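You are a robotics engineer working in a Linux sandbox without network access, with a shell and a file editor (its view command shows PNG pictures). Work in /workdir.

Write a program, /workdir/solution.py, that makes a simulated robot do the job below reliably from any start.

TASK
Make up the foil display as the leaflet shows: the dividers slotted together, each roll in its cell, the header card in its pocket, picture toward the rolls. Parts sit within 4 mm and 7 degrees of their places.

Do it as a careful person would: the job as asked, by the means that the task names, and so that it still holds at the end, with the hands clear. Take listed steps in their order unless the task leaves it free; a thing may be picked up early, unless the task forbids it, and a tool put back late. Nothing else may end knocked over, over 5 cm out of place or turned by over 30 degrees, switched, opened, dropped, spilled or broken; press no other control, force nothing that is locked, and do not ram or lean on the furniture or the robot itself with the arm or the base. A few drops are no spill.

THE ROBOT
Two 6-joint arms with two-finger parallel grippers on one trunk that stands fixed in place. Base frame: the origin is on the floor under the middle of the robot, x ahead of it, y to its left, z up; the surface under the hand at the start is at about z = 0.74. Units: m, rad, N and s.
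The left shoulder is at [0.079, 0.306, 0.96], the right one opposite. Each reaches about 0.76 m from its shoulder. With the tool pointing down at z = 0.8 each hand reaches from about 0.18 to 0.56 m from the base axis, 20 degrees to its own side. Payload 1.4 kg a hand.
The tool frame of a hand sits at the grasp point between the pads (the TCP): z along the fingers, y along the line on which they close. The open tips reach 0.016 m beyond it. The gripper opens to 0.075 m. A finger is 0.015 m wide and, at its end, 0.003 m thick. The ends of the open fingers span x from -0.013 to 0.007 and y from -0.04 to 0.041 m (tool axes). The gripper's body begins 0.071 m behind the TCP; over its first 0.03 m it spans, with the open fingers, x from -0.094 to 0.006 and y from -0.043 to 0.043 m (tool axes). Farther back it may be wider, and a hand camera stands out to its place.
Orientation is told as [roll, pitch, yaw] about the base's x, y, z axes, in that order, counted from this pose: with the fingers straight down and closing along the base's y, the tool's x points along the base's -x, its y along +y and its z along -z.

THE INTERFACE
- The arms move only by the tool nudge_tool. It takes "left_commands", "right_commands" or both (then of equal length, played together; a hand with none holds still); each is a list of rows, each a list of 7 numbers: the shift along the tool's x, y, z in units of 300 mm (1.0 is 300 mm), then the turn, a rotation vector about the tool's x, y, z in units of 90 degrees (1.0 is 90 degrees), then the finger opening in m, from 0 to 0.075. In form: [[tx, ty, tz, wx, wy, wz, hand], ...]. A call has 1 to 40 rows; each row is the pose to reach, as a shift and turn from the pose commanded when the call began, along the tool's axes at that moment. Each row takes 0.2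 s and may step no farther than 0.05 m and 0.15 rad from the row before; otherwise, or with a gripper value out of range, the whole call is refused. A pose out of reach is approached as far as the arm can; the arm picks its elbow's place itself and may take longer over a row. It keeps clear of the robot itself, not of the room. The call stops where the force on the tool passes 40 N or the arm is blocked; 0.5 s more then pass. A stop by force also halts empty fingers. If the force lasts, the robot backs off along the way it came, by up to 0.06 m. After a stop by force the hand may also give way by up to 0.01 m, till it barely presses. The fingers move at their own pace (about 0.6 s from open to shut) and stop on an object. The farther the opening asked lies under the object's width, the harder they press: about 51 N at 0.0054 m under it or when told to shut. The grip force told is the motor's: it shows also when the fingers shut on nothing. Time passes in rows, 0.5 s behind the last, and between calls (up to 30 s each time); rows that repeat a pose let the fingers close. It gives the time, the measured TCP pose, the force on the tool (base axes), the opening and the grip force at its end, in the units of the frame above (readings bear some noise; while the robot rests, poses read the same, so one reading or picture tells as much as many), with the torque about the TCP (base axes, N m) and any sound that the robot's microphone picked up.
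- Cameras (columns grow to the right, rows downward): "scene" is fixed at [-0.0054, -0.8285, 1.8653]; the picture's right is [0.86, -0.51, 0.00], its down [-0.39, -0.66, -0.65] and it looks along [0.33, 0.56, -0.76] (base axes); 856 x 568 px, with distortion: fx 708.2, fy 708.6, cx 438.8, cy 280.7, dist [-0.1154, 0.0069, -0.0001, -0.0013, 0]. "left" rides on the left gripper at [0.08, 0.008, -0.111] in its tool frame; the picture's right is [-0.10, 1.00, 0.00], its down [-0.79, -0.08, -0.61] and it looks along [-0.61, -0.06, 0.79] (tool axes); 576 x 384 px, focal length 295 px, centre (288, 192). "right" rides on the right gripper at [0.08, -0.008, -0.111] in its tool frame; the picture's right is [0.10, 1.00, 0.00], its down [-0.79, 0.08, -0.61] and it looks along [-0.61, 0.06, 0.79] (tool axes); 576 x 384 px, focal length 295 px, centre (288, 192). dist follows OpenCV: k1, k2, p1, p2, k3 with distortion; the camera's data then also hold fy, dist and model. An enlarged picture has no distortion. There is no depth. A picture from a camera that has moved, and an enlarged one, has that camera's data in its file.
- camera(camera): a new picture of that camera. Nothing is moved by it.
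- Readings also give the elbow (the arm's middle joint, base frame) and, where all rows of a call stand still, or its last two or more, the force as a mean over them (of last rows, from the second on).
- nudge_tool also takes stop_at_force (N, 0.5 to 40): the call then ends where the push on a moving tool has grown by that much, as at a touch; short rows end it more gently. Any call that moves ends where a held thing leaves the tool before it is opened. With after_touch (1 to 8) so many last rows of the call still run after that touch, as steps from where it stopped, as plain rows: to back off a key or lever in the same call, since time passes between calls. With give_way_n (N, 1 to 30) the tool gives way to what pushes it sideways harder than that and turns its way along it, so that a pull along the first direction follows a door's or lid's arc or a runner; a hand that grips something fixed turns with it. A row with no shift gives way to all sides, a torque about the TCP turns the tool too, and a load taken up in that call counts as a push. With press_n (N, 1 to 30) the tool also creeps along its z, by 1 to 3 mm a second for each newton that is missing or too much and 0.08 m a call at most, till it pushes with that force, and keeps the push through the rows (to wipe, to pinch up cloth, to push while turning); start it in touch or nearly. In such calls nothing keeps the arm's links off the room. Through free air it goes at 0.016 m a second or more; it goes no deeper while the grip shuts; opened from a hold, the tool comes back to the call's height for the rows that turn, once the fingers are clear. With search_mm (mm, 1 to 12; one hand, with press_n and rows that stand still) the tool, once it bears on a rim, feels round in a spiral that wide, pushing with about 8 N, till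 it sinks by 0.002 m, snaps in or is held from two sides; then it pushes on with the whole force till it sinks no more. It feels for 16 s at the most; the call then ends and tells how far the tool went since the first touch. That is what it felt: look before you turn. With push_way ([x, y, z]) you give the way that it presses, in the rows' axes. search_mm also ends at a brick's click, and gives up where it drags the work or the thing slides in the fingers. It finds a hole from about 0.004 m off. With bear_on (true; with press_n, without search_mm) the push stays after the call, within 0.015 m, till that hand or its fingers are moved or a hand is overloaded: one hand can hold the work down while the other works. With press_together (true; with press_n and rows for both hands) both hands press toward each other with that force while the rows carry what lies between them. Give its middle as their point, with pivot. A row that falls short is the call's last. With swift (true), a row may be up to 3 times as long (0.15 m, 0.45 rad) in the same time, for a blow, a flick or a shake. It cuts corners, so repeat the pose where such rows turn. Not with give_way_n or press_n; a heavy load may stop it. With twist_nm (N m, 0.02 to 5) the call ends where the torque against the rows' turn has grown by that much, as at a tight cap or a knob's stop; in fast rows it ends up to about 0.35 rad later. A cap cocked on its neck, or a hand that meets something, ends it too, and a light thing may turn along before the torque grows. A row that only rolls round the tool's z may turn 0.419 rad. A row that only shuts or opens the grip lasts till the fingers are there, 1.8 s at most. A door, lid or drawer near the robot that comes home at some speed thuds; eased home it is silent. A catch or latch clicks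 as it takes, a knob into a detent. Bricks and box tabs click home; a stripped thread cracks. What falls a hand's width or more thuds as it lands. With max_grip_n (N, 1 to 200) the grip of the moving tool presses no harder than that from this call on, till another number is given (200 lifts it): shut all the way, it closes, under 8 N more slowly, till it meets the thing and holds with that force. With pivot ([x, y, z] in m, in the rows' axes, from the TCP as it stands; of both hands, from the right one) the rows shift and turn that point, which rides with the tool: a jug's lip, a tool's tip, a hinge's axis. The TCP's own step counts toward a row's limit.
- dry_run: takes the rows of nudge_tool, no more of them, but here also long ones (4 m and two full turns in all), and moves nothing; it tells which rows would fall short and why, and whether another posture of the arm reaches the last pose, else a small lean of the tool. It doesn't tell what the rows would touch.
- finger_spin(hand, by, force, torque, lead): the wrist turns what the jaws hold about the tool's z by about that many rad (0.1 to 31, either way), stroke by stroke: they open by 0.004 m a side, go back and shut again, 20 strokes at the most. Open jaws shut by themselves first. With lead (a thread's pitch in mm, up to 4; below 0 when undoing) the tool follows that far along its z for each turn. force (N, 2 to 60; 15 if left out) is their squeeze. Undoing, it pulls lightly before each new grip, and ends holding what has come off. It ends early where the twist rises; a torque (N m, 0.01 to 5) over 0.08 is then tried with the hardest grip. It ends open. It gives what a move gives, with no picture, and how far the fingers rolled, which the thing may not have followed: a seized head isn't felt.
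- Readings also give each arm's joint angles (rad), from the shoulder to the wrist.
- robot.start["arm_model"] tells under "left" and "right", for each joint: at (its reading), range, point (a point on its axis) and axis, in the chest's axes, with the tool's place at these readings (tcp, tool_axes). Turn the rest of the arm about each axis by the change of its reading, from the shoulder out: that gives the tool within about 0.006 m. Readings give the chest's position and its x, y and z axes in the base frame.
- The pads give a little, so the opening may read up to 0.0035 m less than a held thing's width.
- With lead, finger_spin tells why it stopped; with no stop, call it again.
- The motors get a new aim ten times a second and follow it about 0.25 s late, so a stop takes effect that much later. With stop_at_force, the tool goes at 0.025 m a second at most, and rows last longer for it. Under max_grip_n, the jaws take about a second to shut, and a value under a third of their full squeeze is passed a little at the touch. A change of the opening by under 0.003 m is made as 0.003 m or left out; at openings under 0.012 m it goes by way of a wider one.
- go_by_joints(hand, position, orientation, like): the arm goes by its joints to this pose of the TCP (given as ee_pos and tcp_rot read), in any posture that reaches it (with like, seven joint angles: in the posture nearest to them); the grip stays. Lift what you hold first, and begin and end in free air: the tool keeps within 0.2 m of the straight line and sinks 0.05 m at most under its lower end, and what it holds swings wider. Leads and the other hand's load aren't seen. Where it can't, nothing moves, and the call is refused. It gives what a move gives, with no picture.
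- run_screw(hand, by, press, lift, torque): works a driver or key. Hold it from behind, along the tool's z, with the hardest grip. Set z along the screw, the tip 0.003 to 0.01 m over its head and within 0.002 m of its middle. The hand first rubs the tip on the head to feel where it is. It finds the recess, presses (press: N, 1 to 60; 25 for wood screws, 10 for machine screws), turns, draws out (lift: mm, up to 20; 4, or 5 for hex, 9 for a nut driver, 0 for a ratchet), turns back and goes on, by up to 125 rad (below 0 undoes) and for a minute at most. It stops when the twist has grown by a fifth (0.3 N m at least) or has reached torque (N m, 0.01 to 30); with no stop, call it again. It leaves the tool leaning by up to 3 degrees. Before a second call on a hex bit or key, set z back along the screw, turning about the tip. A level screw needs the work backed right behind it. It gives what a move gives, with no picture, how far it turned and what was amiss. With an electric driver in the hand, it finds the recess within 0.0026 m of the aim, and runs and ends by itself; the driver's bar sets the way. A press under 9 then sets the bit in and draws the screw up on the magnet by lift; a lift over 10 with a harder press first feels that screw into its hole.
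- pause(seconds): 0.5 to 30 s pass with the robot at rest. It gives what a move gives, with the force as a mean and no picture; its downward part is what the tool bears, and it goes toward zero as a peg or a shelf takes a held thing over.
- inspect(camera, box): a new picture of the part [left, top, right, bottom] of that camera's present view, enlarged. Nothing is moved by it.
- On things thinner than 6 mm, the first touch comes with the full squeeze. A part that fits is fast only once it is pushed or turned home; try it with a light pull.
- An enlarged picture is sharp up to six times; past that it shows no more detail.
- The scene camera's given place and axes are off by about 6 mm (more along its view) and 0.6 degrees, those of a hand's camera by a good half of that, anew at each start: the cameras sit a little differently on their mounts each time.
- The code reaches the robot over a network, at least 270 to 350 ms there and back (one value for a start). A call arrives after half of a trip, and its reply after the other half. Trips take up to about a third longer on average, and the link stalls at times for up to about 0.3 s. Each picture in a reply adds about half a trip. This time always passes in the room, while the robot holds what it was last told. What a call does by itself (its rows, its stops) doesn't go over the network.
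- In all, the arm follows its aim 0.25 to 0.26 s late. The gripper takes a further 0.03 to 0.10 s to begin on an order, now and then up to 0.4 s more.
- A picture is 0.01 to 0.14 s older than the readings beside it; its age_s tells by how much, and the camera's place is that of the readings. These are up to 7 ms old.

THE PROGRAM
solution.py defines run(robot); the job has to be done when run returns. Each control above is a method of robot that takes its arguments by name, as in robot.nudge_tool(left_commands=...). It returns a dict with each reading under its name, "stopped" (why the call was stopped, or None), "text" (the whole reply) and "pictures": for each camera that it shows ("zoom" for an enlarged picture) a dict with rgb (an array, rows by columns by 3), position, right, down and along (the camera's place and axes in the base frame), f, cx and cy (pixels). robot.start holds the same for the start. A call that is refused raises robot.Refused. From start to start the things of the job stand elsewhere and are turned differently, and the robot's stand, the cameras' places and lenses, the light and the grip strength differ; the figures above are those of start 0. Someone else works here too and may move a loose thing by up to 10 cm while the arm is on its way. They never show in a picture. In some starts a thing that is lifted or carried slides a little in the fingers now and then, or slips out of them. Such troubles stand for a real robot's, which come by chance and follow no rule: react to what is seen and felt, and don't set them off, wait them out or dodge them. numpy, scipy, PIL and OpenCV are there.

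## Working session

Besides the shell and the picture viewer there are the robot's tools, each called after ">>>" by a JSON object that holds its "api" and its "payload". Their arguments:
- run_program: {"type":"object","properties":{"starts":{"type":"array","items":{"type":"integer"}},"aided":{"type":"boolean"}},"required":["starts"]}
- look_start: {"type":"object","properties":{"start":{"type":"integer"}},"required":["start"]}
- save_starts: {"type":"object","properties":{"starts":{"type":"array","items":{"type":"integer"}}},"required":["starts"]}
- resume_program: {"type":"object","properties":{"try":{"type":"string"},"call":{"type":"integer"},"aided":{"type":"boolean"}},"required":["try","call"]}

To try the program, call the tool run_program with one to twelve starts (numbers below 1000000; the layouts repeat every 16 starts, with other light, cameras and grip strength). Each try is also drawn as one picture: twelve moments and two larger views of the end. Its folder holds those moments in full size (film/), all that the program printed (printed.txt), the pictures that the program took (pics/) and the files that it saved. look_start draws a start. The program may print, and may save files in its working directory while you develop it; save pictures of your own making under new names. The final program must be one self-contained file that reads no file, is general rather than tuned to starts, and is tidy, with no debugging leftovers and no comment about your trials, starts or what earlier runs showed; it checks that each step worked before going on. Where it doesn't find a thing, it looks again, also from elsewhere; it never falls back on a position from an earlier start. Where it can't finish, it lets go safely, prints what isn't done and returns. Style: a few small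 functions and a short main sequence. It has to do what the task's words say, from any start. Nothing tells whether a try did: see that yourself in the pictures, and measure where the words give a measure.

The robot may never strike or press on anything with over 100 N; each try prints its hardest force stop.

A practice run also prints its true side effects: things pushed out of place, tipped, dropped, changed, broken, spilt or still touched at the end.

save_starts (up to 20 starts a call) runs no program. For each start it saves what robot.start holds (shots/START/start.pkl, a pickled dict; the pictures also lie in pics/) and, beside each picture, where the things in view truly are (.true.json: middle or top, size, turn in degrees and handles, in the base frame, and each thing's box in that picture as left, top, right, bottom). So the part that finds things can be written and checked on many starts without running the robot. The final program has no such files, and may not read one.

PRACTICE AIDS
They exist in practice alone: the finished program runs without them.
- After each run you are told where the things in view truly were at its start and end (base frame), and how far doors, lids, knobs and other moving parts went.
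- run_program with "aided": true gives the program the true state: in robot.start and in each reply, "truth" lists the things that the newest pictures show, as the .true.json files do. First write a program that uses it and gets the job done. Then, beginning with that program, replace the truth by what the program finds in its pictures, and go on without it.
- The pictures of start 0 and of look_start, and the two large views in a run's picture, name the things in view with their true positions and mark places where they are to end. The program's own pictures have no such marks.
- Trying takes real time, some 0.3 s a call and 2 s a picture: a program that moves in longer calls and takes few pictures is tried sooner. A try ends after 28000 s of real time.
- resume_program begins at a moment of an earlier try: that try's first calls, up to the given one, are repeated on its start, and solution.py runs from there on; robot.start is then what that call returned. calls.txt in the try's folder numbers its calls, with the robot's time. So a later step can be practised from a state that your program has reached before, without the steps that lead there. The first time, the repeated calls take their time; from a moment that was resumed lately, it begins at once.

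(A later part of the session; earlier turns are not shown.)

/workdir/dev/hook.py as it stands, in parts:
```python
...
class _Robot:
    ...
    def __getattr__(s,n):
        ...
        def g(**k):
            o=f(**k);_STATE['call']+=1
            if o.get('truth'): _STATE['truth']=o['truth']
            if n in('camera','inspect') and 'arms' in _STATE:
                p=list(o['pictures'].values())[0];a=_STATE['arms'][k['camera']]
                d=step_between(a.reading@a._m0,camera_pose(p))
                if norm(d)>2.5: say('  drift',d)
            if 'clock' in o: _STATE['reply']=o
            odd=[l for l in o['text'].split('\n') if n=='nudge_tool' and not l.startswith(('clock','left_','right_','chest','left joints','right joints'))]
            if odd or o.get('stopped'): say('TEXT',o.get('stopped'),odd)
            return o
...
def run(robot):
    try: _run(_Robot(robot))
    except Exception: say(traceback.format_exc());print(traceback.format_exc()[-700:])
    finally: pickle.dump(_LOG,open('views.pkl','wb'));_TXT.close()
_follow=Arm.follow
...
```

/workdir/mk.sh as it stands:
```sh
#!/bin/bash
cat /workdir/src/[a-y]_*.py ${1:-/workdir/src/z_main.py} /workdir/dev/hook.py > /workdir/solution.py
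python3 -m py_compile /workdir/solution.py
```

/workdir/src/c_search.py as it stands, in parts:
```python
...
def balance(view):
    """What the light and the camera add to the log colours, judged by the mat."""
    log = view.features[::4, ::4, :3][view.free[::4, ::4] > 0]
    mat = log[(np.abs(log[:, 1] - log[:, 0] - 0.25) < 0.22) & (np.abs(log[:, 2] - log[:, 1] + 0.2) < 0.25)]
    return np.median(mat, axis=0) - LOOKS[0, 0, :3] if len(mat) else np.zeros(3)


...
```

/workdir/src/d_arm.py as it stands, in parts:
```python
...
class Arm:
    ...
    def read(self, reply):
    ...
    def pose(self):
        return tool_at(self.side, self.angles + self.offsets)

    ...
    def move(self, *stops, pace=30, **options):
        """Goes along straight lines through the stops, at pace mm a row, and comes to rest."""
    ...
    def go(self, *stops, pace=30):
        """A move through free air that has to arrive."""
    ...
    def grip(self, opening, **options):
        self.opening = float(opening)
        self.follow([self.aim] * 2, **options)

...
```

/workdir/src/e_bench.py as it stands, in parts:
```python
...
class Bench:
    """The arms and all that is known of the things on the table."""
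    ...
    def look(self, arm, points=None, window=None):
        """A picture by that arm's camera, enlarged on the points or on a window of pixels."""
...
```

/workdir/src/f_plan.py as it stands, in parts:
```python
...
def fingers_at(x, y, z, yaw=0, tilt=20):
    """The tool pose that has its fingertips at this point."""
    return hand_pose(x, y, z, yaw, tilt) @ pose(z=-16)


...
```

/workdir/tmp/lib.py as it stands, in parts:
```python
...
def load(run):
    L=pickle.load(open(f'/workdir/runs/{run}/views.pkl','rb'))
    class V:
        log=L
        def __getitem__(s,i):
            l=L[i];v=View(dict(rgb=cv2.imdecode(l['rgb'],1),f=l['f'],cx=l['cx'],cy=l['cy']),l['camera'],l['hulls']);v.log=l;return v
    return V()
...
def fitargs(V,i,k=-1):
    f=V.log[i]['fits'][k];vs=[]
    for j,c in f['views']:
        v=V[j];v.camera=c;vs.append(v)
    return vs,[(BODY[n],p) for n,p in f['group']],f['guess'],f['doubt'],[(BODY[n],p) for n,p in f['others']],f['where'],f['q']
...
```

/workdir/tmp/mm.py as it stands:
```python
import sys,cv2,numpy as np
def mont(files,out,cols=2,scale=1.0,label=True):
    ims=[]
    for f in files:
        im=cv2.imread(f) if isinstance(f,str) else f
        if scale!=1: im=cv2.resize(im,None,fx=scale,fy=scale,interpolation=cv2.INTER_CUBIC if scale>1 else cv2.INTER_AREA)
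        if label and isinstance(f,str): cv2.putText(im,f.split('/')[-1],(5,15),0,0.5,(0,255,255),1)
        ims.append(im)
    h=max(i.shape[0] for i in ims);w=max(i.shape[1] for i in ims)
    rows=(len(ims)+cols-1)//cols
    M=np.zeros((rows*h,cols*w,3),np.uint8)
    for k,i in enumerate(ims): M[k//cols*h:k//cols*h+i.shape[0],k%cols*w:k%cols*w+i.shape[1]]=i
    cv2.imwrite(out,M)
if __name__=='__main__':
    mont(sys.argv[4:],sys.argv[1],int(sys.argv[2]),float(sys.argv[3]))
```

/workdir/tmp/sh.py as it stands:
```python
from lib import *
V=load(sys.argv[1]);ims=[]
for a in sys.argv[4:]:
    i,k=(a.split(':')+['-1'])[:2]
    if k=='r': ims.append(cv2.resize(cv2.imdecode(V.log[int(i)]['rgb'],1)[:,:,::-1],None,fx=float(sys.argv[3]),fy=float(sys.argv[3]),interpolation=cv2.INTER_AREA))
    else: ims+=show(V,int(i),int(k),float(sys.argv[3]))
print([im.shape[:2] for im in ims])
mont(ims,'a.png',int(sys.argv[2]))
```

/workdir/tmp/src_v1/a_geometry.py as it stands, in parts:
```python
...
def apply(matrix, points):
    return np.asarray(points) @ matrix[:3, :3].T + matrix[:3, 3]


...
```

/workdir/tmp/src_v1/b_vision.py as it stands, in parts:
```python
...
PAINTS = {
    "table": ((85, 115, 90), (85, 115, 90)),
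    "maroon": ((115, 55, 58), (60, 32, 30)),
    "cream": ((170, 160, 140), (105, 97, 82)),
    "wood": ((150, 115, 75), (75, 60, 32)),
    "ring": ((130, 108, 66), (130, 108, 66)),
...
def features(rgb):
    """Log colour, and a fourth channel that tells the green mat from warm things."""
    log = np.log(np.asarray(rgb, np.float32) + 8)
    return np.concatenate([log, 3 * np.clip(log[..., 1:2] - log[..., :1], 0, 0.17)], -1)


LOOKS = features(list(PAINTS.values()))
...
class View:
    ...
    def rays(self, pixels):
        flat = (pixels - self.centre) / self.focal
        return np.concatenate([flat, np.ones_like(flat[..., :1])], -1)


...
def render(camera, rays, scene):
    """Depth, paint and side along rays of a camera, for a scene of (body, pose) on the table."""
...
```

View /workdir/runs/024_start8/film.png

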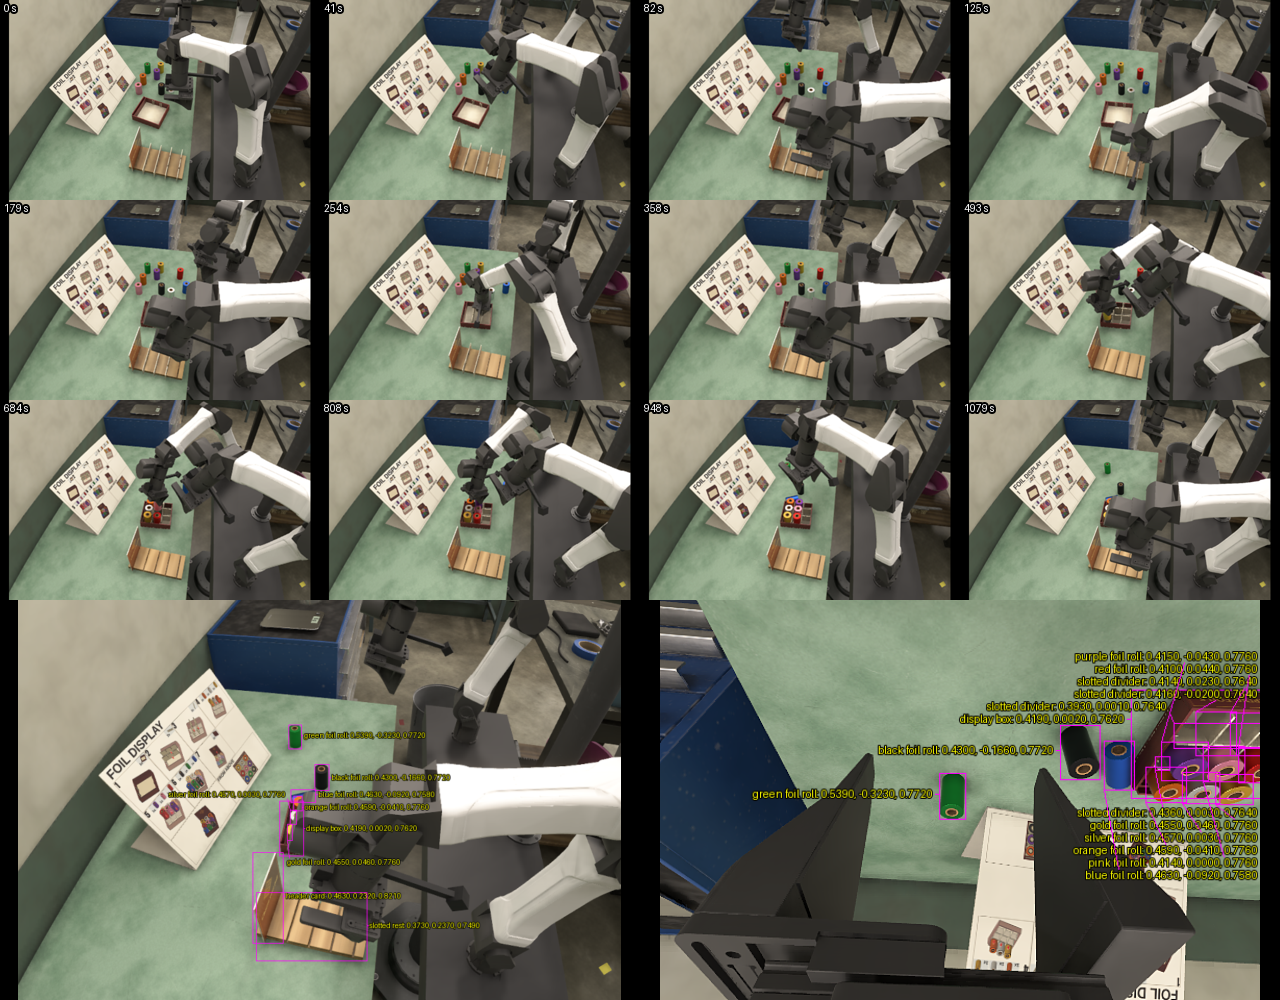

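```bash
cd /workdir && sed -n '405,416p' runs/024_start8/calls.txt | cut -c1-220; grep -E "^\[(40[3-9]|41[0-4])\]" runs/024_start8/log.txt | cut -c1-260; echo; sed -n '240,247p' runs/018_start8/calls.txt | cut -c1-200; grep -E "steer" runs/018_start8/log.txt | cut -c1-140 | awk '!s[$3$4]++'; grep -E "steer" runs/016_start3/log.txt | cut -c1-140 | awk '!s[$3$4]++';  grep -E "steer" runs/016_start8/log.txt | cut -c1-140 | awk '!s[$3$4]++'; grep -E "^\[(3[4-6][0-9])\]" runs/024_start8/log.txt | grep -v "fit box" | cut -c1-150
```

```text
405 822.8 s nudge_tool
406 823.1 s camera
407 825.9 s nudge_tool
408 828.9 s nudge_tool
409 831.3 s nudge_tool
410 833.3 s nudge_tool
411 835.7 s nudge_tool
412 836.0 s dry_run
413 838.2 s nudge_tool
414 839.6 s nudge_tool
415 841.6 s nudge_tool
416 845.2 s nudge_tool
[403] fit box [162] q 0.83 moved [ 0.1  0.1 -0.2  0.  -0.   0. ] 0.2s
[403] fit purple roll [161, 162] q 0.80 moved [-0.6  0.1 -0.2 -0.  -1.7  0. ] 0.1s
[403] seat purple roll 0.80 [-0.6  0.1 -0.2 -0.  -1.7  0. ]
[403] JOB blue roll
[406] fit blue roll [163] q 0.98 moved [ 4.8 -0.4 -1.2  0.  -0.1  0. ] 0.0s
[409] grasped blue roll w 36.0 [-0.1 -1.1  0.5  0.4  0.1  0.4]
[413] TEXT stopped in row 8 (right hand): the held thing left the tool; the commanded pose is now the measured one ['heard: thud', 'stopped in row 8 (right hand): the held thing left the tool; the commanded pose is now the measured one']
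[413] TROUBLE something slipped from the right hand

240 504.2 s camera
241 506.8 s nudge_tool
242 509.2 s nudge_tool
243 512.3 s nudge_tool
244 514.3 s nudge_tool
245 516.8 s nudge_tool
246 520.0 s nudge_tool
247 522.8 s nudge_tool
[77] steer divider 1 0.9 0.4 [ 0.7  0.3  0.3 -0.1 -0.  -0.2] grip [ 1.1 -0.5  0.9 -0.3 -0.4 -0.1]
[97] steer divider 2 1.9 1.0 [ 0.8 -1.2 -0.7 -0.2 -0.3 -0.5] grip [ 1.  -0.5  2.2 -0.4 -0.3 -0.3]
[130] steer divider 3 3.6 0.4 [-2.9 -1.8 -0.4  0.2  0.1 -0.3] grip [ 0.4 -0.2  0.8 -0.1  0.3 -0.1]
[153] steer divider 4 0.8 1.1 [-0.4  0.5 -0.8  0.3 -0.3 -0.2] grip [ 0.6 -0.4 -1.5 -0.3 -0.8 -0.2]
[173] steer gold roll 1.3 3.1 [ 0.9  0.9  3.1  0.4 -0.7  0.1] grip [-2.1  0.1  2.7  0.1 -0.3 -0. ]
[202] steer silver roll 1.6 0.2 [ 1.6  0.2 -0.2  0.2 -1.7  0.2] grip [ 1.6  0.2  0.1  0.2 -2.4  0. ]
[231] steer orange roll 0.2 0.1 [-0.1  0.1 -0.1  0.1 -0.3  0.2] grip [-3.4  0.2  2.4  0.  -0.3  0. ]
    steer(bench, job, watcher)
  File "solution.py", line 951, in steer
[94] steer divider 1 1.0 5.0 [-1.  -0.1 -4.8  0.4 -0.1 -0.1] grip [ 0.2 -0.6 -3.5 -0.2 -0.6  0.1]
[121] steer divider 2 1.8 2.0 [0.3 1.3 1.9 0.3 0.1 0.4] grip [-0.7 -0.6  1.8 -0.2  0.1 -0. ]
[145] steer divider 3 2.8 1.7 [ 1.3 -1.8  1.7 -0.6 -0.   0.6] grip [ 1.2  0.1  0.8 -0.5  1.1  1.1]
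[169] steer divider 4 1.2 0.1 [ 0.3 -0.6  0.  -0.2  0.1  0.6] grip [-1.1 -0.3  1.9 -0.1  0.8  0.1]
[193] steer gold roll 2.0 2.2 [ 1.4  1.4 -2.2  0.1 -0.5  0.6] grip [-1.6  0.3  0.8  0.   0.7 -0. ]
[220] steer silver roll 1.2 2.4 [ 1.  -0.6  2.4 -0.2 -0.   0.5] grip [ 0.2 -0.2  0.2 -0.6  1.2  0. ]
    steer(bench, job, watcher)
  File "solution.py", line 935, in steer
[77] steer divider 1 2.6 12.0 [ 1.2  2.2 11.9 -0.3  0.1  0. ] grip [ 0.1 -0.4 -2.7 -0.3 -0.   0.1]
[341] fit pink roll [130, 131] q 0.60 moved [-0.5  0.1  0.4 -0.1 -0.3  0. ] 0.1s
[341] fit pink roll [130, 131] q 0.62 moved [-0.6  0.1  0.6 -0.2 -0.5  0.1] 1.0s
[341] steer pink roll 1.3 0.6 [ 1.1 -0.7  0.6  0.4 -0.5  0.3] grip [-2.3  0.1  2.8 -0.  -0.3 -0. ]
[344] fit pink roll [132, 133] q 0.61 moved [ 0.1 -0.1 -0.1  0.1  0.2 -0. ] 0.1s
[344] fit pink roll [132, 133] q 0.64 moved [ 0.1 -0.  -0.1  0.1  0.2 -0. ] 0.9s
[344] steer pink roll 1.7 0.1 [ 0.8  1.5 -0.1  0.3 -0.2  0.6] grip [-2.5 -0.   2.8 -0.1 -0.2 -0. ]
[347] fit pink roll [134, 135] q 0.65 moved [-0.1  0.1  0.1 -0.1 -0.2  0. ] 0.1s
[347] fit pink roll [134, 135] q 0.61 moved [ 0.4  0.  -0.4 -0.1  0.1  0. ] 1.0s
[347] steer pink roll 2.0 0.4 [-0.7  1.9  0.4  0.4 -0.1  0.6] grip [-3.2  0.1  3.  -0.  -0.   0. ]
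[350] fit pink roll [136, 137] q 0.57 moved [-0.3 -0.   0.4 -0.2  0.   0.1] 0.1s
[350] fit pink roll [136, 137] q 0.57 moved [-0.3  0.   0.4 -0.4  0.1  0.1] 0.9s
[350] steer pink roll 1.7 0.4 [ 1.1  1.3 -0.4  0.6  0.1  0.2] grip [-2.8  0.4  2.8  0.4  0.   0. ]
[353] fit pink roll [138, 139] q 0.58 moved [ 0.1  0.1 -0.2  0.1 -0.  -0. ] 0.1s
[353] fit pink roll [138, 139] q 0.58 moved [ 1.7  0.1 -1.6 -0.4  1.4  0.1] 1.0s
[353] steer pink roll 4.0 0.0 [-3.9  0.8  0.   0.6  1.6  0.1] grip [-6.2  0.9  3.7  0.7  1.5  0. ]
[355] lead [ 0.2  1.   6.2  0.1 -0.3 -0.1]
[357] lead [-1.   1.1  6.   0.2  0.5  0.1]
[359] fit pink roll [140, 141] q 0.64 moved [-2.6 -0.2  1.5  0.2 -4.2 -0.1] 0.1s
[359] fit pink roll [140, 141] q 0.68 moved [-2.6 -0.1  1.3  0.3 -4.8 -0.1] 1.1s
[360] lead [ 3.1 -3.2 -1.5 -0.1 -1.4  0.2]
[362] fit pink roll [142, 143] q 0.65 moved [ 0.1 -0.  -0.1  0.   0.  -0. ] 0.1s
[362] steer pink roll 4.6 0.5 [ 3.8 -2.6 -0.5  0.1 -1.2  0.4] grip [ 0.5  0.5  3.5  0.4 -3.3  0. ]
[365] fit pink roll [144, 145] q 0.64 moved [-0.1  0.   0.   0.   0.  -0. ] 0.1s
[365] fit pink roll [144, 145] q 0.65 moved [-0.1  0.   0.1  0.   0.  -0. ] 1.0s
[365] steer pink roll 3.4 1.8 [-3.2  1.   1.8  0.   0.5 -0.1] grip [ 0.6  0.4  3.4  0.4 -3.3  0. ]
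[368] fit pink roll [146, 147] q 0.62 moved [ 0.1 -0.  -0.1  0.  -0.1  0. ] 0.1s
[368] fit pink roll [146, 147] q 0.63 moved [ 0.1 -0.  -0.2 -0.  -0.1  0. ] 1.1s
[368] steer pink roll 0.8 0.1 [-0.6  0.5 -0.1 -0.   0.3 -0.1] grip [ 0.5  0.4  3.5  0.4 -3.3  0. ]
[369] lead [ 0.3  0.3 -2.2 -0.1  0.1 -0.1]
```

```bash
cd /workdir && cat >> dev/hook.py <<'EOF'
# state snapshots for resuming
_SNAPS={}
def _snap():
    b=_STATE.get('bench');J=_STATE.get('jobs')
    if b is None or J is None: return
    T=[b.box,b.rest,b.card]+b.dividers+b.rolls
    _SNAPS[_STATE['call']]=dict(arms={a.name:(a.offsets.copy(),a.mount.copy(),a.slack,a.opening,a.command) for a in(b.left,b.right)},
        things={t.name:(t.holder and t.holder.name,t.place) for t in T},jobs=[(j.grip,j.is_done) for j in J])
def restore(robot,run,call):
    st=dict(robot.start);st['pictures']={n:robot.r.camera(camera=n)['pictures'][n] for n in('left','right')};robot.start=st
    b=Bench(robot);J=list_jobs(b);s=pickle.load(open(f'/workdir/runs/{run}/states.pkl','rb'))[call];_STATE['call']=call+2
    T={t.name:t for t in [b.box,b.rest,b.card,b.left,b.right]+b.dividers+b.rolls}
    for a in(b.left,b.right): a.offsets,a.mount,a.slack,a.opening,a.command=s['arms'][a.name]
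    for n,(h,p) in s['things'].items(): T[n].holder,T[n].place=T.get(h),p
    for j,(g,d) in zip(J,s['jobs']): j.grip,j.is_done=g,d
    return b,J
_list_jobs=list_jobs
def list_jobs(b):
    _STATE['bench']=b;_STATE['jobs']=_list_jobs(b);return _STATE['jobs']
def truth(*names):
    return [(t['name'][:9],np.round(np.array(t['centre'])*1e3),t['yaw'],t['tilt']) for t in _STATE['truth'] if any(n in t['name'] for n in names)]
EOF
python3 - <<'EOF'
s=open('/workdir/dev/hook.py').read()
s=s.replace("            o=f(**k);_STATE['call']+=1","            _snap();o=f(**k);_STATE['call']+=1")
s=s.replace("finally: pickle.dump(_LOG,open('views.pkl','wb'));","finally: _snap();pickle.dump(_SNAPS,open('states.pkl','wb'));pickle.dump(_LOG,open('views.pkl','wb'));")
open('/workdir/dev/hook.py','w').write(s)
EOF
cat > dev/x6.py <<'EOF'
FORCE,N,PACE=FF,NN,PP
def run(robot):
    st=dict(robot.start);st['pictures']={n:robot.camera(camera=n)['pictures'][n] for n in('left','right')};robot.start=st
    b=Bench(robot);R=b.right;R.opening=54
    def tr():
        b.look(R)
        return truth('blue')
    R.grip(0,max_grip_n=FORCE);home=R.aim
    print('w',R.width,_STATE['reply']['right_grasp_force'],R.pose[:3,3])
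    far=pose(371,42,744+73,yaw=48)@fingers_at(0,0,37)
    for k in range(N):
        R.move(pose(z=25)@R.aim,pace=6);robot.pause(seconds=2)
        for goal in(far,pose(z=30)@home):
            try: R.go(*[pose(z=890-p[2,3])@p for p in (R.aim,goal)],goal,pace=PACE)
            except Trouble as t:
                print(k,_STATE['reply']['clock'],_STATE['reply']['stopped'][:30],tr());return
            x=tr();print(k,'t',_STATE['reply']['clock'],'w %.1f'%R.width,apply(inv(R.pose),x[0][1]),x[0][3])
        R.move(home,pace=5);R.grip(54);R.grip(0)
EOF
sed 's/FF,NN,PP/14,4,30/' dev/x6.py > dev/x6a.py && ./mk.sh dev/x6a.py
cd tmp && python3 sh.py 024_start8 2 0.9 130:-1 138:-1
```

```text
[(346, 518), (346, 518), (346, 518), (346, 518)]
```

View /workdir/tmp/a.png

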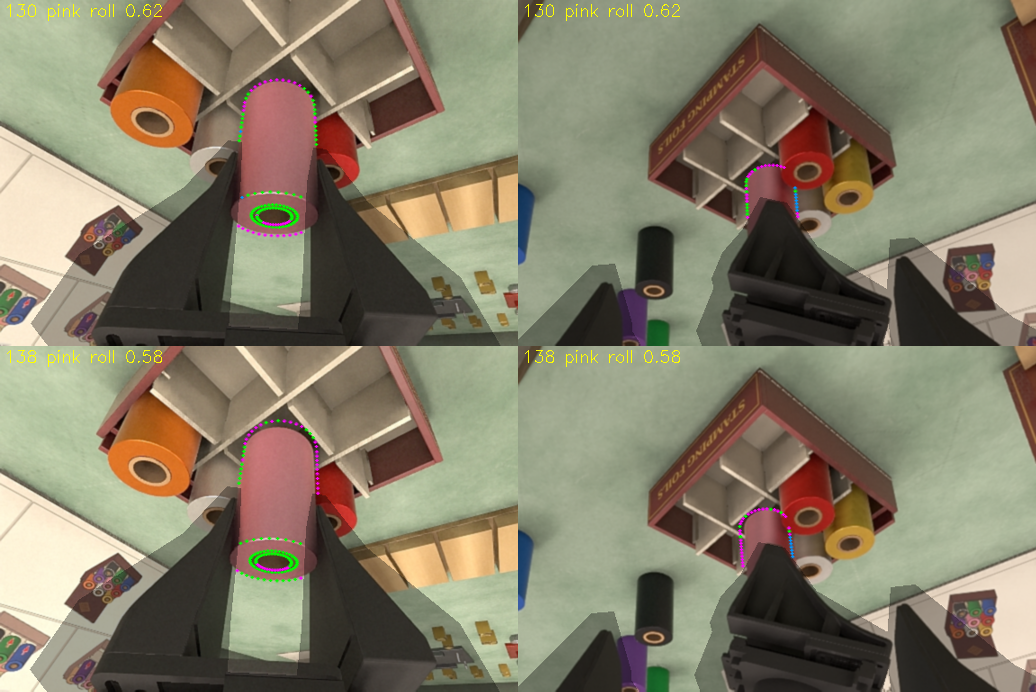

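>>> {"api": "resume_program", "payload": {"try": "024_start8", "call": 408, "aided": true}}

```text
start 8: the program ran to its end; ended at 840 s after 7 calls; force stops 0; side effects: none; picture: runs/025_start8/film.png
truly, at the start (base frame, m): display box middle [0.451, -0.009, 0.762], turned -104.0 degrees; slotted divider middle [0.281, 0.243, 0.766], turned -93.0 degrees; slotted divider middle [0.326, 0.24, 0.766], turned -93.0 degrees; slotted divider middle [0.371, 0.238, 0.766], turned -93.0 degrees; slotted divider middle [0.416, 0.235, 0.766], turned -93.0 degrees; header card middle [0.458, 0.232, 0.821], turned -93.0 degrees; gold foil roll middle [0.461, -0.341, 0.772], turned -80.0 degrees; silver foil roll middle [0.371, -0.135, 0.772], turned -93.0 degrees; orange foil roll middle [0.541, -0.222, 0.772], turned -111.0 degrees; red foil roll middle [0.34, -0.306, 0.772], turned -107.0 degrees; pink foil roll middle [0.548, -0.145, 0.772], turned -95.0 degrees; purple foil roll middle [0.473, -0.278, 0.772], turned -90.0 degrees; blue foil roll middle [0.296, -0.196, 0.772], turned -102.0 degrees; green foil roll middle [0.539, -0.323, 0.772], turned -118.0 degrees; black foil roll middle [0.426, -0.164, 0.772], turned -85.0 degrees; slotted rest middle [0.371, 0.238, 0.749], turned -93.0 degrees
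truly, at the end (base frame, m): 
w 36.0 13.8 [ 295.9 -197.6  791.3]
0 839.4 stopped in row 8 (right hand): [('blue foil', array([ 298., -197.,  795.]), -103.0, 0)]
```

```bash
cd /workdir && sed 's/FF,NN,PP/30,3,30/' dev/x6.py > dev/x6a.py && ./mk.sh dev/x6a.py
```

```text
(no output)
```

>>> {"api": "resume_program", "payload": {"try": "024_start8", "call": 408, "aided": true}}

```text
start 8: the program ran to its end; ended at 891 s after 30 calls; force stops 0; side effects: display blue is still touched; picture: runs/026_start8/film.png
truly, at the start (base frame, m): display box middle [0.451, -0.009, 0.762], turned -104.0 degrees; slotted divider middle [0.281, 0.243, 0.766], turned -93.0 degrees; slotted divider middle [0.326, 0.24, 0.766], turned -93.0 degrees; slotted divider middle [0.371, 0.238, 0.766], turned -93.0 degrees; slotted divider middle [0.416, 0.235, 0.766], turned -93.0 degrees; header card middle [0.458, 0.232, 0.821], turned -93.0 degrees; gold foil roll middle [0.461, -0.341, 0.772], turned -80.0 degrees; silver foil roll middle [0.371, -0.135, 0.772], turned -93.0 degrees; orange foil roll middle [0.541, -0.222, 0.772], turned -111.0 degrees; red foil roll middle [0.34, -0.306, 0.772], turned -107.0 degrees; pink foil roll middle [0.548, -0.145, 0.772], turned -95.0 degrees; purple foil roll middle [0.473, -0.278, 0.772], turned -90.0 degrees; blue foil roll middle [0.296, -0.196, 0.772], turned -102.0 degrees; green foil roll middle [0.539, -0.323, 0.772], turned -118.0 degrees; black foil roll middle [0.426, -0.164, 0.772], turned -85.0 degrees; slotted rest middle [0.371, 0.238, 0.749], turned -93.0 degrees
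truly, at the end (base frame, m): display box middle [0.419, 0.002, 0.762], turned -87.0 degrees; slotted divider middle [0.436, 0.003, 0.764], turned -87.0 degrees; slotted divider middle [0.393, 0.001, 0.764], turned -87.0 degrees; slotted divider middle [0.416, -0.02, 0.764], turned 3.0 degrees; slotted divider middle [0.414, 0.023, 0.764], turned 3.0 degrees; header card middle [0.463, 0.232, 0.821], turned -94.0 degrees; gold foil roll middle [0.455, 0.046, 0.776], turned -68.0 degrees; silver foil roll middle [0.457, 0.003, 0.776], turned -65.0 degrees; orange foil roll middle [0.459, -0.041, 0.776], turned -73.0 degrees; red foil roll middle [0.41, 0.044, 0.776], turned -57.0 degrees; pink foil roll middle [0.414, 0.0, 0.776], turned -65.0 degrees; purple foil roll middle [0.415, -0.043, 0.776], turned -43.0 degrees; blue foil roll middle [0.293, -0.198, 0.772], turned -104.0 degrees; green foil roll middle [0.539, -0.323, 0.772], turned -118.0 degrees; black foil roll middle [0.426, -0.164, 0.772], turned -85.0 degrees; slotted rest middle [0.373, 0.237, 0.749], turned -94.0 degrees
w 35.7 27.8 [ 295.6 -197.7  791.3]
0 t 840.9 w 35.7 [ 8.4 -2.4 19.7] 2
0 t 845.5 w 35.7 [ 5.6  0.5 18.9] 0
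1 t 860.5 w 35.7 [ 8.  -2.6 19.1] 2
1 t 865.2 w 35.7 [ 4.9  0.6 18.4] 0
2 t 880.2 w 35.7 [10.3 -2.1 19.6] 2
2 t 884.9 w 35.7 [ 7.6  0.7 18.5] 0
```

```bash
cd /workdir && sed 's/FF,NN,PP/14,2,12/' dev/x6.py > dev/x6a.py && cat >> dev/x6a.py <<'EOF'
    R.grip(0,max_grip_n=200);robot.pause(seconds=2);print('hard',R.width,_STATE['reply']['right_grasp_force']);R.grip(0,max_grip_n=14);R.grip(54);R.grip(0);print('after',R.width);R.grip(54);R.move(pose(z=80)@R.aim)
EOF
./mk.sh dev/x6a.py
```

```text
(no output)
```

>>> {"api": "resume_program", "payload": {"try": "024_start8", "call": 408, "aided": true}}

```text
start 8: the program ran to its end; ended at 867 s after 16 calls; force stops 0; side effects: none; picture: runs/027_start8/film.png
truly, at the start (base frame, m): display box middle [0.451, -0.009, 0.762], turned -104.0 degrees; slotted divider middle [0.281, 0.243, 0.766], turned -93.0 degrees; slotted divider middle [0.326, 0.24, 0.766], turned -93.0 degrees; slotted divider middle [0.371, 0.238, 0.766], turned -93.0 degrees; slotted divider middle [0.416, 0.235, 0.766], turned -93.0 degrees; header card middle [0.458, 0.232, 0.821], turned -93.0 degrees; gold foil roll middle [0.461, -0.341, 0.772], turned -80.0 degrees; silver foil roll middle [0.371, -0.135, 0.772], turned -93.0 degrees; orange foil roll middle [0.541, -0.222, 0.772], turned -111.0 degrees; red foil roll middle [0.34, -0.306, 0.772], turned -107.0 degrees; pink foil roll middle [0.548, -0.145, 0.772], turned -95.0 degrees; purple foil roll middle [0.473, -0.278, 0.772], turned -90.0 degrees; blue foil roll middle [0.296, -0.196, 0.772], turned -102.0 degrees; green foil roll middle [0.539, -0.323, 0.772], turned -118.0 degrees; black foil roll middle [0.426, -0.164, 0.772], turned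 -85.0 degrees; slotted rest middle [0.371, 0.238, 0.749], turned -93.0 degrees
truly, at the end (base frame, m): display box middle [0.419, 0.002, 0.762], turned -87.0 degrees; slotted divider middle [0.436, 0.003, 0.764], turned -87.0 degrees; slotted divider middle [0.393, 0.001, 0.764], turned -87.0 degrees; slotted divider middle [0.416, -0.02, 0.764], turned 3.0 degrees; slotted divider middle [0.414, 0.023, 0.764], turned 3.0 degrees; header card middle [0.463, 0.232, 0.821], turned -94.0 degrees; gold foil roll middle [0.455, 0.046, 0.776], turned -68.0 degrees; silver foil roll middle [0.457, 0.003, 0.776], turned -65.0 degrees; orange foil roll middle [0.459, -0.041, 0.776], turned -73.0 degrees; red foil roll middle [0.41, 0.044, 0.776], turned -57.0 degrees; pink foil roll middle [0.414, 0.0, 0.776], turned -65.0 degrees; purple foil roll middle [0.415, -0.043, 0.776], turned -43.0 degrees; blue foil roll middle [0.302, -0.195, 0.772], turned -109.0 degrees; green foil roll middle [0.539, -0.323, 0.772], turned -118.0 degrees; black foil roll middle [0.426, -0.164, 0.772], turned -85.0 degrees; slotted rest middle [0.373, 0.237, 0.749], turned -94.0 degrees
w 36.0 13.5 [ 295.9 -197.6  791.3]
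0 t 844.7 w 36.0 [ 9.2 -3.  18.5] 2
0 t 852.5 w 36.0 [ 5.6  0.1 18.6] 0
1 866.7 stopped in row 5 (right hand): [('blue foil', array([ 302., -195.,  772.]), -109.0, 0)]
```

```bash
cd /workdir && cat > dev/x6.py <<'EOF'
FORCE,N,PACE=FF,NN,PP
def run(robot):
    st=dict(robot.start);st['pictures']={n:robot.camera(camera=n)['pictures'][n] for n in('left','right')};robot.start=st
    b=Bench(robot);R=b.right;R.opening=54
    def tr():
        b.look(R)
        return truth('blue')
    R.grip(0,max_grip_n=200);robot.pause(seconds=2);print('hard',R.width,_STATE['reply']['right_grasp_force']);R.grip(54,max_grip_n=FORCE)
    R.grip(0);home=R.aim
    print('w',R.width,_STATE['reply']['right_grasp_force'],R.pose[:3,3])
    far=pose(371,42,744+73,yaw=48)@fingers_at(0,0,37)
    for k in range(N):
        R.move(pose(z=25)@R.aim,pace=6);robot.pause(seconds=1)
        for goal in(far,pose(z=30)@home):
            try: R.go(*[pose(z=890-p[2,3])@p for p in (R.aim,goal)],goal,pace=PACE)
            except Trouble as t:
                print(k,_STATE['reply']['clock'],_STATE['reply']['stopped'][:30],tr());return
        x=tr();p=apply(inv(R.pose),x[0][1]);print(k,p,x[0][3],end='; ')
        home=home@pose((p[0]-6.5)/.94*.94,0,(p[0]-6.5)*-.36)
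        R.move(home,pace=5);R.grip(54);R.grip(0)
    R.grip(54);R.move(pose(z=80)@R.aim)
EOF
sed 's/FF,NN,PP/30,20,30/' dev/x6.py > dev/x6a.py; ./mk.sh dev/x6a.py
```

```text
(no output)
```

>>> {"api": "resume_program", "payload": {"try": "024_start8", "call": 408, "aided": true}}

```text
start 8: the program ran to its end; ended at 851 s after 11 calls; force stops 0; side effects: none; picture: runs/028_start8/film.png
truly, at the start (base frame, m): display box middle [0.451, -0.009, 0.762], turned -104.0 degrees; slotted divider middle [0.281, 0.243, 0.766], turned -93.0 degrees; slotted divider middle [0.326, 0.24, 0.766], turned -93.0 degrees; slotted divider middle [0.371, 0.238, 0.766], turned -93.0 degrees; slotted divider middle [0.416, 0.235, 0.766], turned -93.0 degrees; header card middle [0.458, 0.232, 0.821], turned -93.0 degrees; gold foil roll middle [0.461, -0.341, 0.772], turned -80.0 degrees; silver foil roll middle [0.371, -0.135, 0.772], turned -93.0 degrees; orange foil roll middle [0.541, -0.222, 0.772], turned -111.0 degrees; red foil roll middle [0.34, -0.306, 0.772], turned -107.0 degrees; pink foil roll middle [0.548, -0.145, 0.772], turned -95.0 degrees; purple foil roll middle [0.473, -0.278, 0.772], turned -90.0 degrees; blue foil roll middle [0.296, -0.196, 0.772], turned -102.0 degrees; green foil roll middle [0.539, -0.323, 0.772], turned -118.0 degrees; black foil roll middle [0.426, -0.164, 0.772], turned -85.0 degrees; slotted rest middle [0.371, 0.238, 0.749], turned -93.0 degrees
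truly, at the end (base frame, m): display box middle [0.419, 0.002, 0.762], turned -87.0 degrees; slotted divider middle [0.436, 0.003, 0.764], turned -87.0 degrees; slotted divider middle [0.393, 0.001, 0.764], turned -87.0 degrees; slotted divider middle [0.416, -0.02, 0.764], turned 3.0 degrees; slotted divider middle [0.414, 0.023, 0.764], turned 3.0 degrees; header card middle [0.463, 0.232, 0.821], turned -94.0 degrees; gold foil roll middle [0.455, 0.046, 0.776], turned -68.0 degrees; silver foil roll middle [0.457, 0.003, 0.776], turned -65.0 degrees; orange foil roll middle [0.459, -0.041, 0.776], turned -73.0 degrees; red foil roll middle [0.41, 0.044, 0.776], turned -57.0 degrees; pink foil roll middle [0.414, 0.0, 0.776], turned -65.0 degrees; purple foil roll middle [0.415, -0.043, 0.776], turned -43.0 degrees; blue foil roll middle [0.3, -0.195, 0.772], turned -107.0 degrees; green foil roll middle [0.539, -0.323, 0.772], turned -118.0 degrees; black foil roll middle [0.426, -0.164, 0.772], turned -85.0 degrees; slotted rest middle [0.373, 0.237, 0.749], turned -94.0 degrees
hard 35.3 51.1
w 35.7 27.3 [ 295.6 -197.7  791.1]
0 850.1 stopped in row 17 (right hand) [('blue foil', array([ 300., -195.,  772.]), -107.0, 0)]
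```

```bash
cd /workdir/tmp && cat > v1.py <<'EOF'
from lib import *
import collections
# measured colours of paints in views with held rolls
acc=collections.defaultdict(list);names=list(PAINTS)
for run in ['024_start8','016_start3']:
    V=load(run)
    for i,l in enumerate(V.log):
        for k,f in enumerate(l['fits']):
            if 'roll' in f['group'][0][0] and f['q']>.6 and i%2==0:
                vs,g,guess,doubt,o,w,q=fitargs(V,i,k)
                for v in vs:
                    H,W=v.rgb.shape[:2];px=np.stack(np.meshgrid(np.arange(0,W,5.),np.arange(0,H,5.)),-1)
                    d,p,s=[a.reshape(px.shape[:2]) for a in render(v.camera,v.rays(px).reshape(-1,3),[(b,w@pl) for b,pl in g]+o)]
                    lg=v.features[::5,::5,:3]-balance(v);fr=v.free[::5,::5]>0
                    for pp in np.unique(p):
                        for ss in(0,1):
                            m=cv2.erode(np.uint8((p==pp)&(s==ss)&fr),np.ones((3,3)))>0
                            if m.sum()>5: acc[run,names[pp],ss].append(np.median(lg[m],0))
for k in sorted(acc,key=lambda k:(names.index(k[1]),k[2])):
    a=np.array(acc[k]);m=np.median(a,0);print(k,len(a),(np.exp(m)-8).round(),PAINTS[k[1]][k[2]],'chroma',m-m.mean(),'model',LOOKS[names.index(k[1]),k[2],:3]-LOOKS[names.index(k[1]),k[2],:3].mean(),'sd grey %.2f'%a.mean(1).std())
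EOF
python3 v1.py
```

```text
('024_start8', 'table', 0) 61 [ 86. 116.  91.] (85, 115, 90) chroma [-0.11  0.17 -0.06] model [-0.11  0.17 -0.06] sd grey 0.01
('016_start3', 'table', 0) 2 [ 86. 117.  91.] (85, 115, 90) chroma [-0.11  0.17 -0.06] model [-0.11  0.17 -0.06] sd grey 0.01
('024_start8', 'maroon', 0) 4 [82. 48. 43.] (115, 55, 58) chroma [ 0.35 -0.13 -0.22] model [ 0.43 -0.24 -0.19] sd grey 0.01
('024_start8', 'maroon', 1) 60 [40. 28. 21.] (60, 32, 30) chroma [ 0.27 -0.02 -0.25] model [ 0.37 -0.16 -0.21] sd grey 0.17
('016_start3', 'maroon', 1) 1 [59. 32. 26.] (60, 32, 30) chroma [ 0.4  -0.13 -0.27] model [ 0.37 -0.16 -0.21] sd grey 0.00
('024_start8', 'cream', 0) 58 [65. 70. 56.] (170, 160, 140) chroma [ 0.03  0.09 -0.11] model [ 0.08  0.02 -0.1 ] sd grey 0.10
('024_start8', 'cream', 1) 60 [59. 62. 48.] (105, 97, 82) chroma [ 0.04  0.09 -0.14] model [ 0.1   0.03 -0.13] sd grey 0.07
('016_start3', 'cream', 1) 1 [ 99. 103.  83.] (105, 97, 82) chroma [ 0.04  0.08 -0.12] model [ 0.1   0.03 -0.13] sd grey 0.00
('024_start8', 'wood', 0) 36 [122. 112.  68.] (150, 115, 75) chroma [ 0.2   0.12 -0.33] model [ 0.3   0.05 -0.35] sd grey 0.06
('016_start3', 'wood', 0) 1 [145. 130.  81.] (150, 115, 75) chroma [ 0.21  0.11 -0.33] model [ 0.3   0.05 -0.35] sd grey 0.00
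('024_start8', 'wood', 1) 30 [55. 52. 29.] (75, 60, 32) chroma [ 0.19  0.15 -0.33] model [ 0.31  0.11 -0.42] sd grey 0.04
('024_start8', 'hole', 0) 23 [37. 31. 20.] (35, 25, 12) chroma [ 0.22  0.07 -0.29] model [ 0.34  0.08 -0.42] sd grey 0.11
('016_start3', 'hole', 0) 2 [55. 47. 31.] (35, 25, 12) chroma [ 0.21  0.07 -0.27] model [ 0.34  0.08 -0.42] sd grey 0.02
('024_start8', 'gold', 0) 5 [115. 103.  30.] (121, 107, 37) chroma [ 0.42  0.32 -0.74] model [ 0.39  0.27 -0.66] sd grey 0.13
('016_start3', 'gold', 0) 1 [105.  89.  31.] (121, 107, 37) chroma [ 0.41  0.26 -0.67] model [ 0.39  0.27 -0.66] sd grey 0.00
('024_start8', 'gold', 1) 42 [77. 68. 17.] (80, 80, 22) chroma [ 0.45  0.34 -0.78] model [ 0.36  0.36 -0.72] sd grey 0.20
('016_start3', 'gold', 1) 1 [71. 67. 18.] (80, 80, 22) chroma [ 0.39  0.34 -0.72] model [ 0.36  0.36 -0.72] sd grey 0.00
('024_start8', 'silver', 0) 7 [ 99. 110.  96.] (160, 168, 156) chroma [-0.02  0.07 -0.05] model [-0.01  0.04 -0.03] sd grey 0.09
('016_start3', 'silver', 0) 1 [122. 136. 118.] (160, 168, 156) chroma [-0.02  0.08 -0.06] model [-0.01  0.04 -0.03] sd grey 0.00
('024_start8', 'silver', 1) 49 [67. 73. 59.] (108, 110, 102) chroma [ 0.01  0.09 -0.1 ] model [ 0.01  0.03 -0.04] sd grey 0.21
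('016_start3', 'silver', 1) 1 [ 80. 106.  86.] (108, 110, 102) chroma [-0.11  0.15 -0.04] model [ 0.01  0.03 -0.04] sd grey 0.00
('024_start8', 'orange', 0) 20 [113.  60.  13.] (116, 66, 22) chroma [ 0.78  0.2  -0.97] model [ 0.65  0.13 -0.77] sd grey 0.13
('024_start8', 'orange', 1) 31 [84. 45.  7.] (80, 48, 8) chroma [ 0.79  0.23 -1.03] model [ 0.72  0.27 -0.99] sd grey 0.07
('016_start3', 'orange', 1) 1 [98. 54.  9.] (80, 48, 8) chroma [ 0.79  0.25 -1.05] model [ 0.72  0.27 -0.99] sd grey 0.00
('024_start8', 'red', 0) 4 [101.  20.  16.] (142, 30, 24) chroma [ 0.95 -0.39 -0.56] model [ 0.97 -0.4  -0.57] sd grey 0.14
('016_start3', 'red', 0) 1 [94. 16. 11.] (142, 30, 24) chroma [ 1.04 -0.42 -0.62] model [ 0.97 -0.4  -0.57] sd grey 0.00
('024_start8', 'red', 1) 32 [62. 11.  5.] (75, 18, 14) chroma [ 0.99 -0.33 -0.66] model [ 0.83 -0.33 -0.5 ] sd grey 0.07
('024_start8', 'pink', 0) 16 [77. 50. 51.] (132, 91, 94) chroma [ 0.25 -0.14 -0.11] model [ 0.22 -0.13 -0.1 ] sd grey 0.05
('024_start8', 'pink', 1) 41 [82. 59. 59.] (90, 68, 66) chroma [ 0.2 -0.1 -0.1] model [ 0.18 -0.08 -0.1 ] sd grey 0.05
('016_start3', 'pink', 1) 1 [81. 57. 61.] (90, 68, 66) chroma [ 0.19 -0.12 -0.07] model [ 0.18 -0.08 -0.1 ] sd grey 0.00
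('024_start8', 'purple', 0) 1 [54. 30. 74.] (71, 44, 90) chroma [ 0.07 -0.42  0.35] model [ 0.07 -0.35  0.28] sd grey 0.00
('016_start3', 'purple', 0) 1 [70. 52. 87.] (71, 44, 90) chroma [ 0.02 -0.24  0.22] model [ 0.07 -0.35  0.28] sd grey 0.00
('024_start8', 'purple', 1) 20 [37. 25. 58.] (42, 25, 55) chroma [-0.02 -0.34  0.35] model [ 0.06 -0.35  0.29] sd grey 0.03
('016_start3', 'purple', 1) 2 [39. 24. 58.] (42, 25, 55) chroma [ 0.01 -0.36  0.35] model [ 0.06 -0.35  0.29] sd grey 0.06
('024_start8', 'blue', 0) 1 [ 24.  59. 119.] (29, 67, 135) chroma [-0.71  0.03  0.68] model [-0.69  0.02  0.67] sd grey 0.00
('016_start3', 'blue', 0) 1 [ 20.  52. 106.] (29, 67, 135) chroma [-0.71  0.03  0.68] model [-0.69  0.02  0.67] sd grey 0.00
('024_start8', 'blue', 1) 8 [ 5. 31. 58.] (12, 45, 80) chroma [-0.89  0.18  0.71] model [-0.82  0.16  0.66] sd grey 0.03
('016_start3', 'blue', 1) 1 [23. 41. 58.] (12, 45, 80) chroma [-0.4   0.06  0.34] model [-0.82  0.16  0.66] sd grey 0.00
('024_start8', 'green', 1) 21 [ 5. 57. 17.] (12, 65, 22) chroma [-0.75  0.86 -0.11] model [-0.57  0.73 -0.16] sd grey 0.04
('024_start8', 'black', 0) 1 [25. 28. 27.] (26, 27, 22) chroma [-0.05  0.04  0.01] model [ 0.03  0.06 -0.09] sd grey 0.00
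('024_start8', 'black', 1) 32 [ 8. 13. 10.] (10, 14, 10) chroma [-0.11  0.14 -0.03] model [-0.07  0.13 -0.07] sd grey 0.03
('016_start3', 'black', 1) 1 [11. 16. 13.] (10, 14, 10) chroma [-0.13  0.12  0.  ] model [-0.07  0.13 -0.07] sd grey 0.00
```

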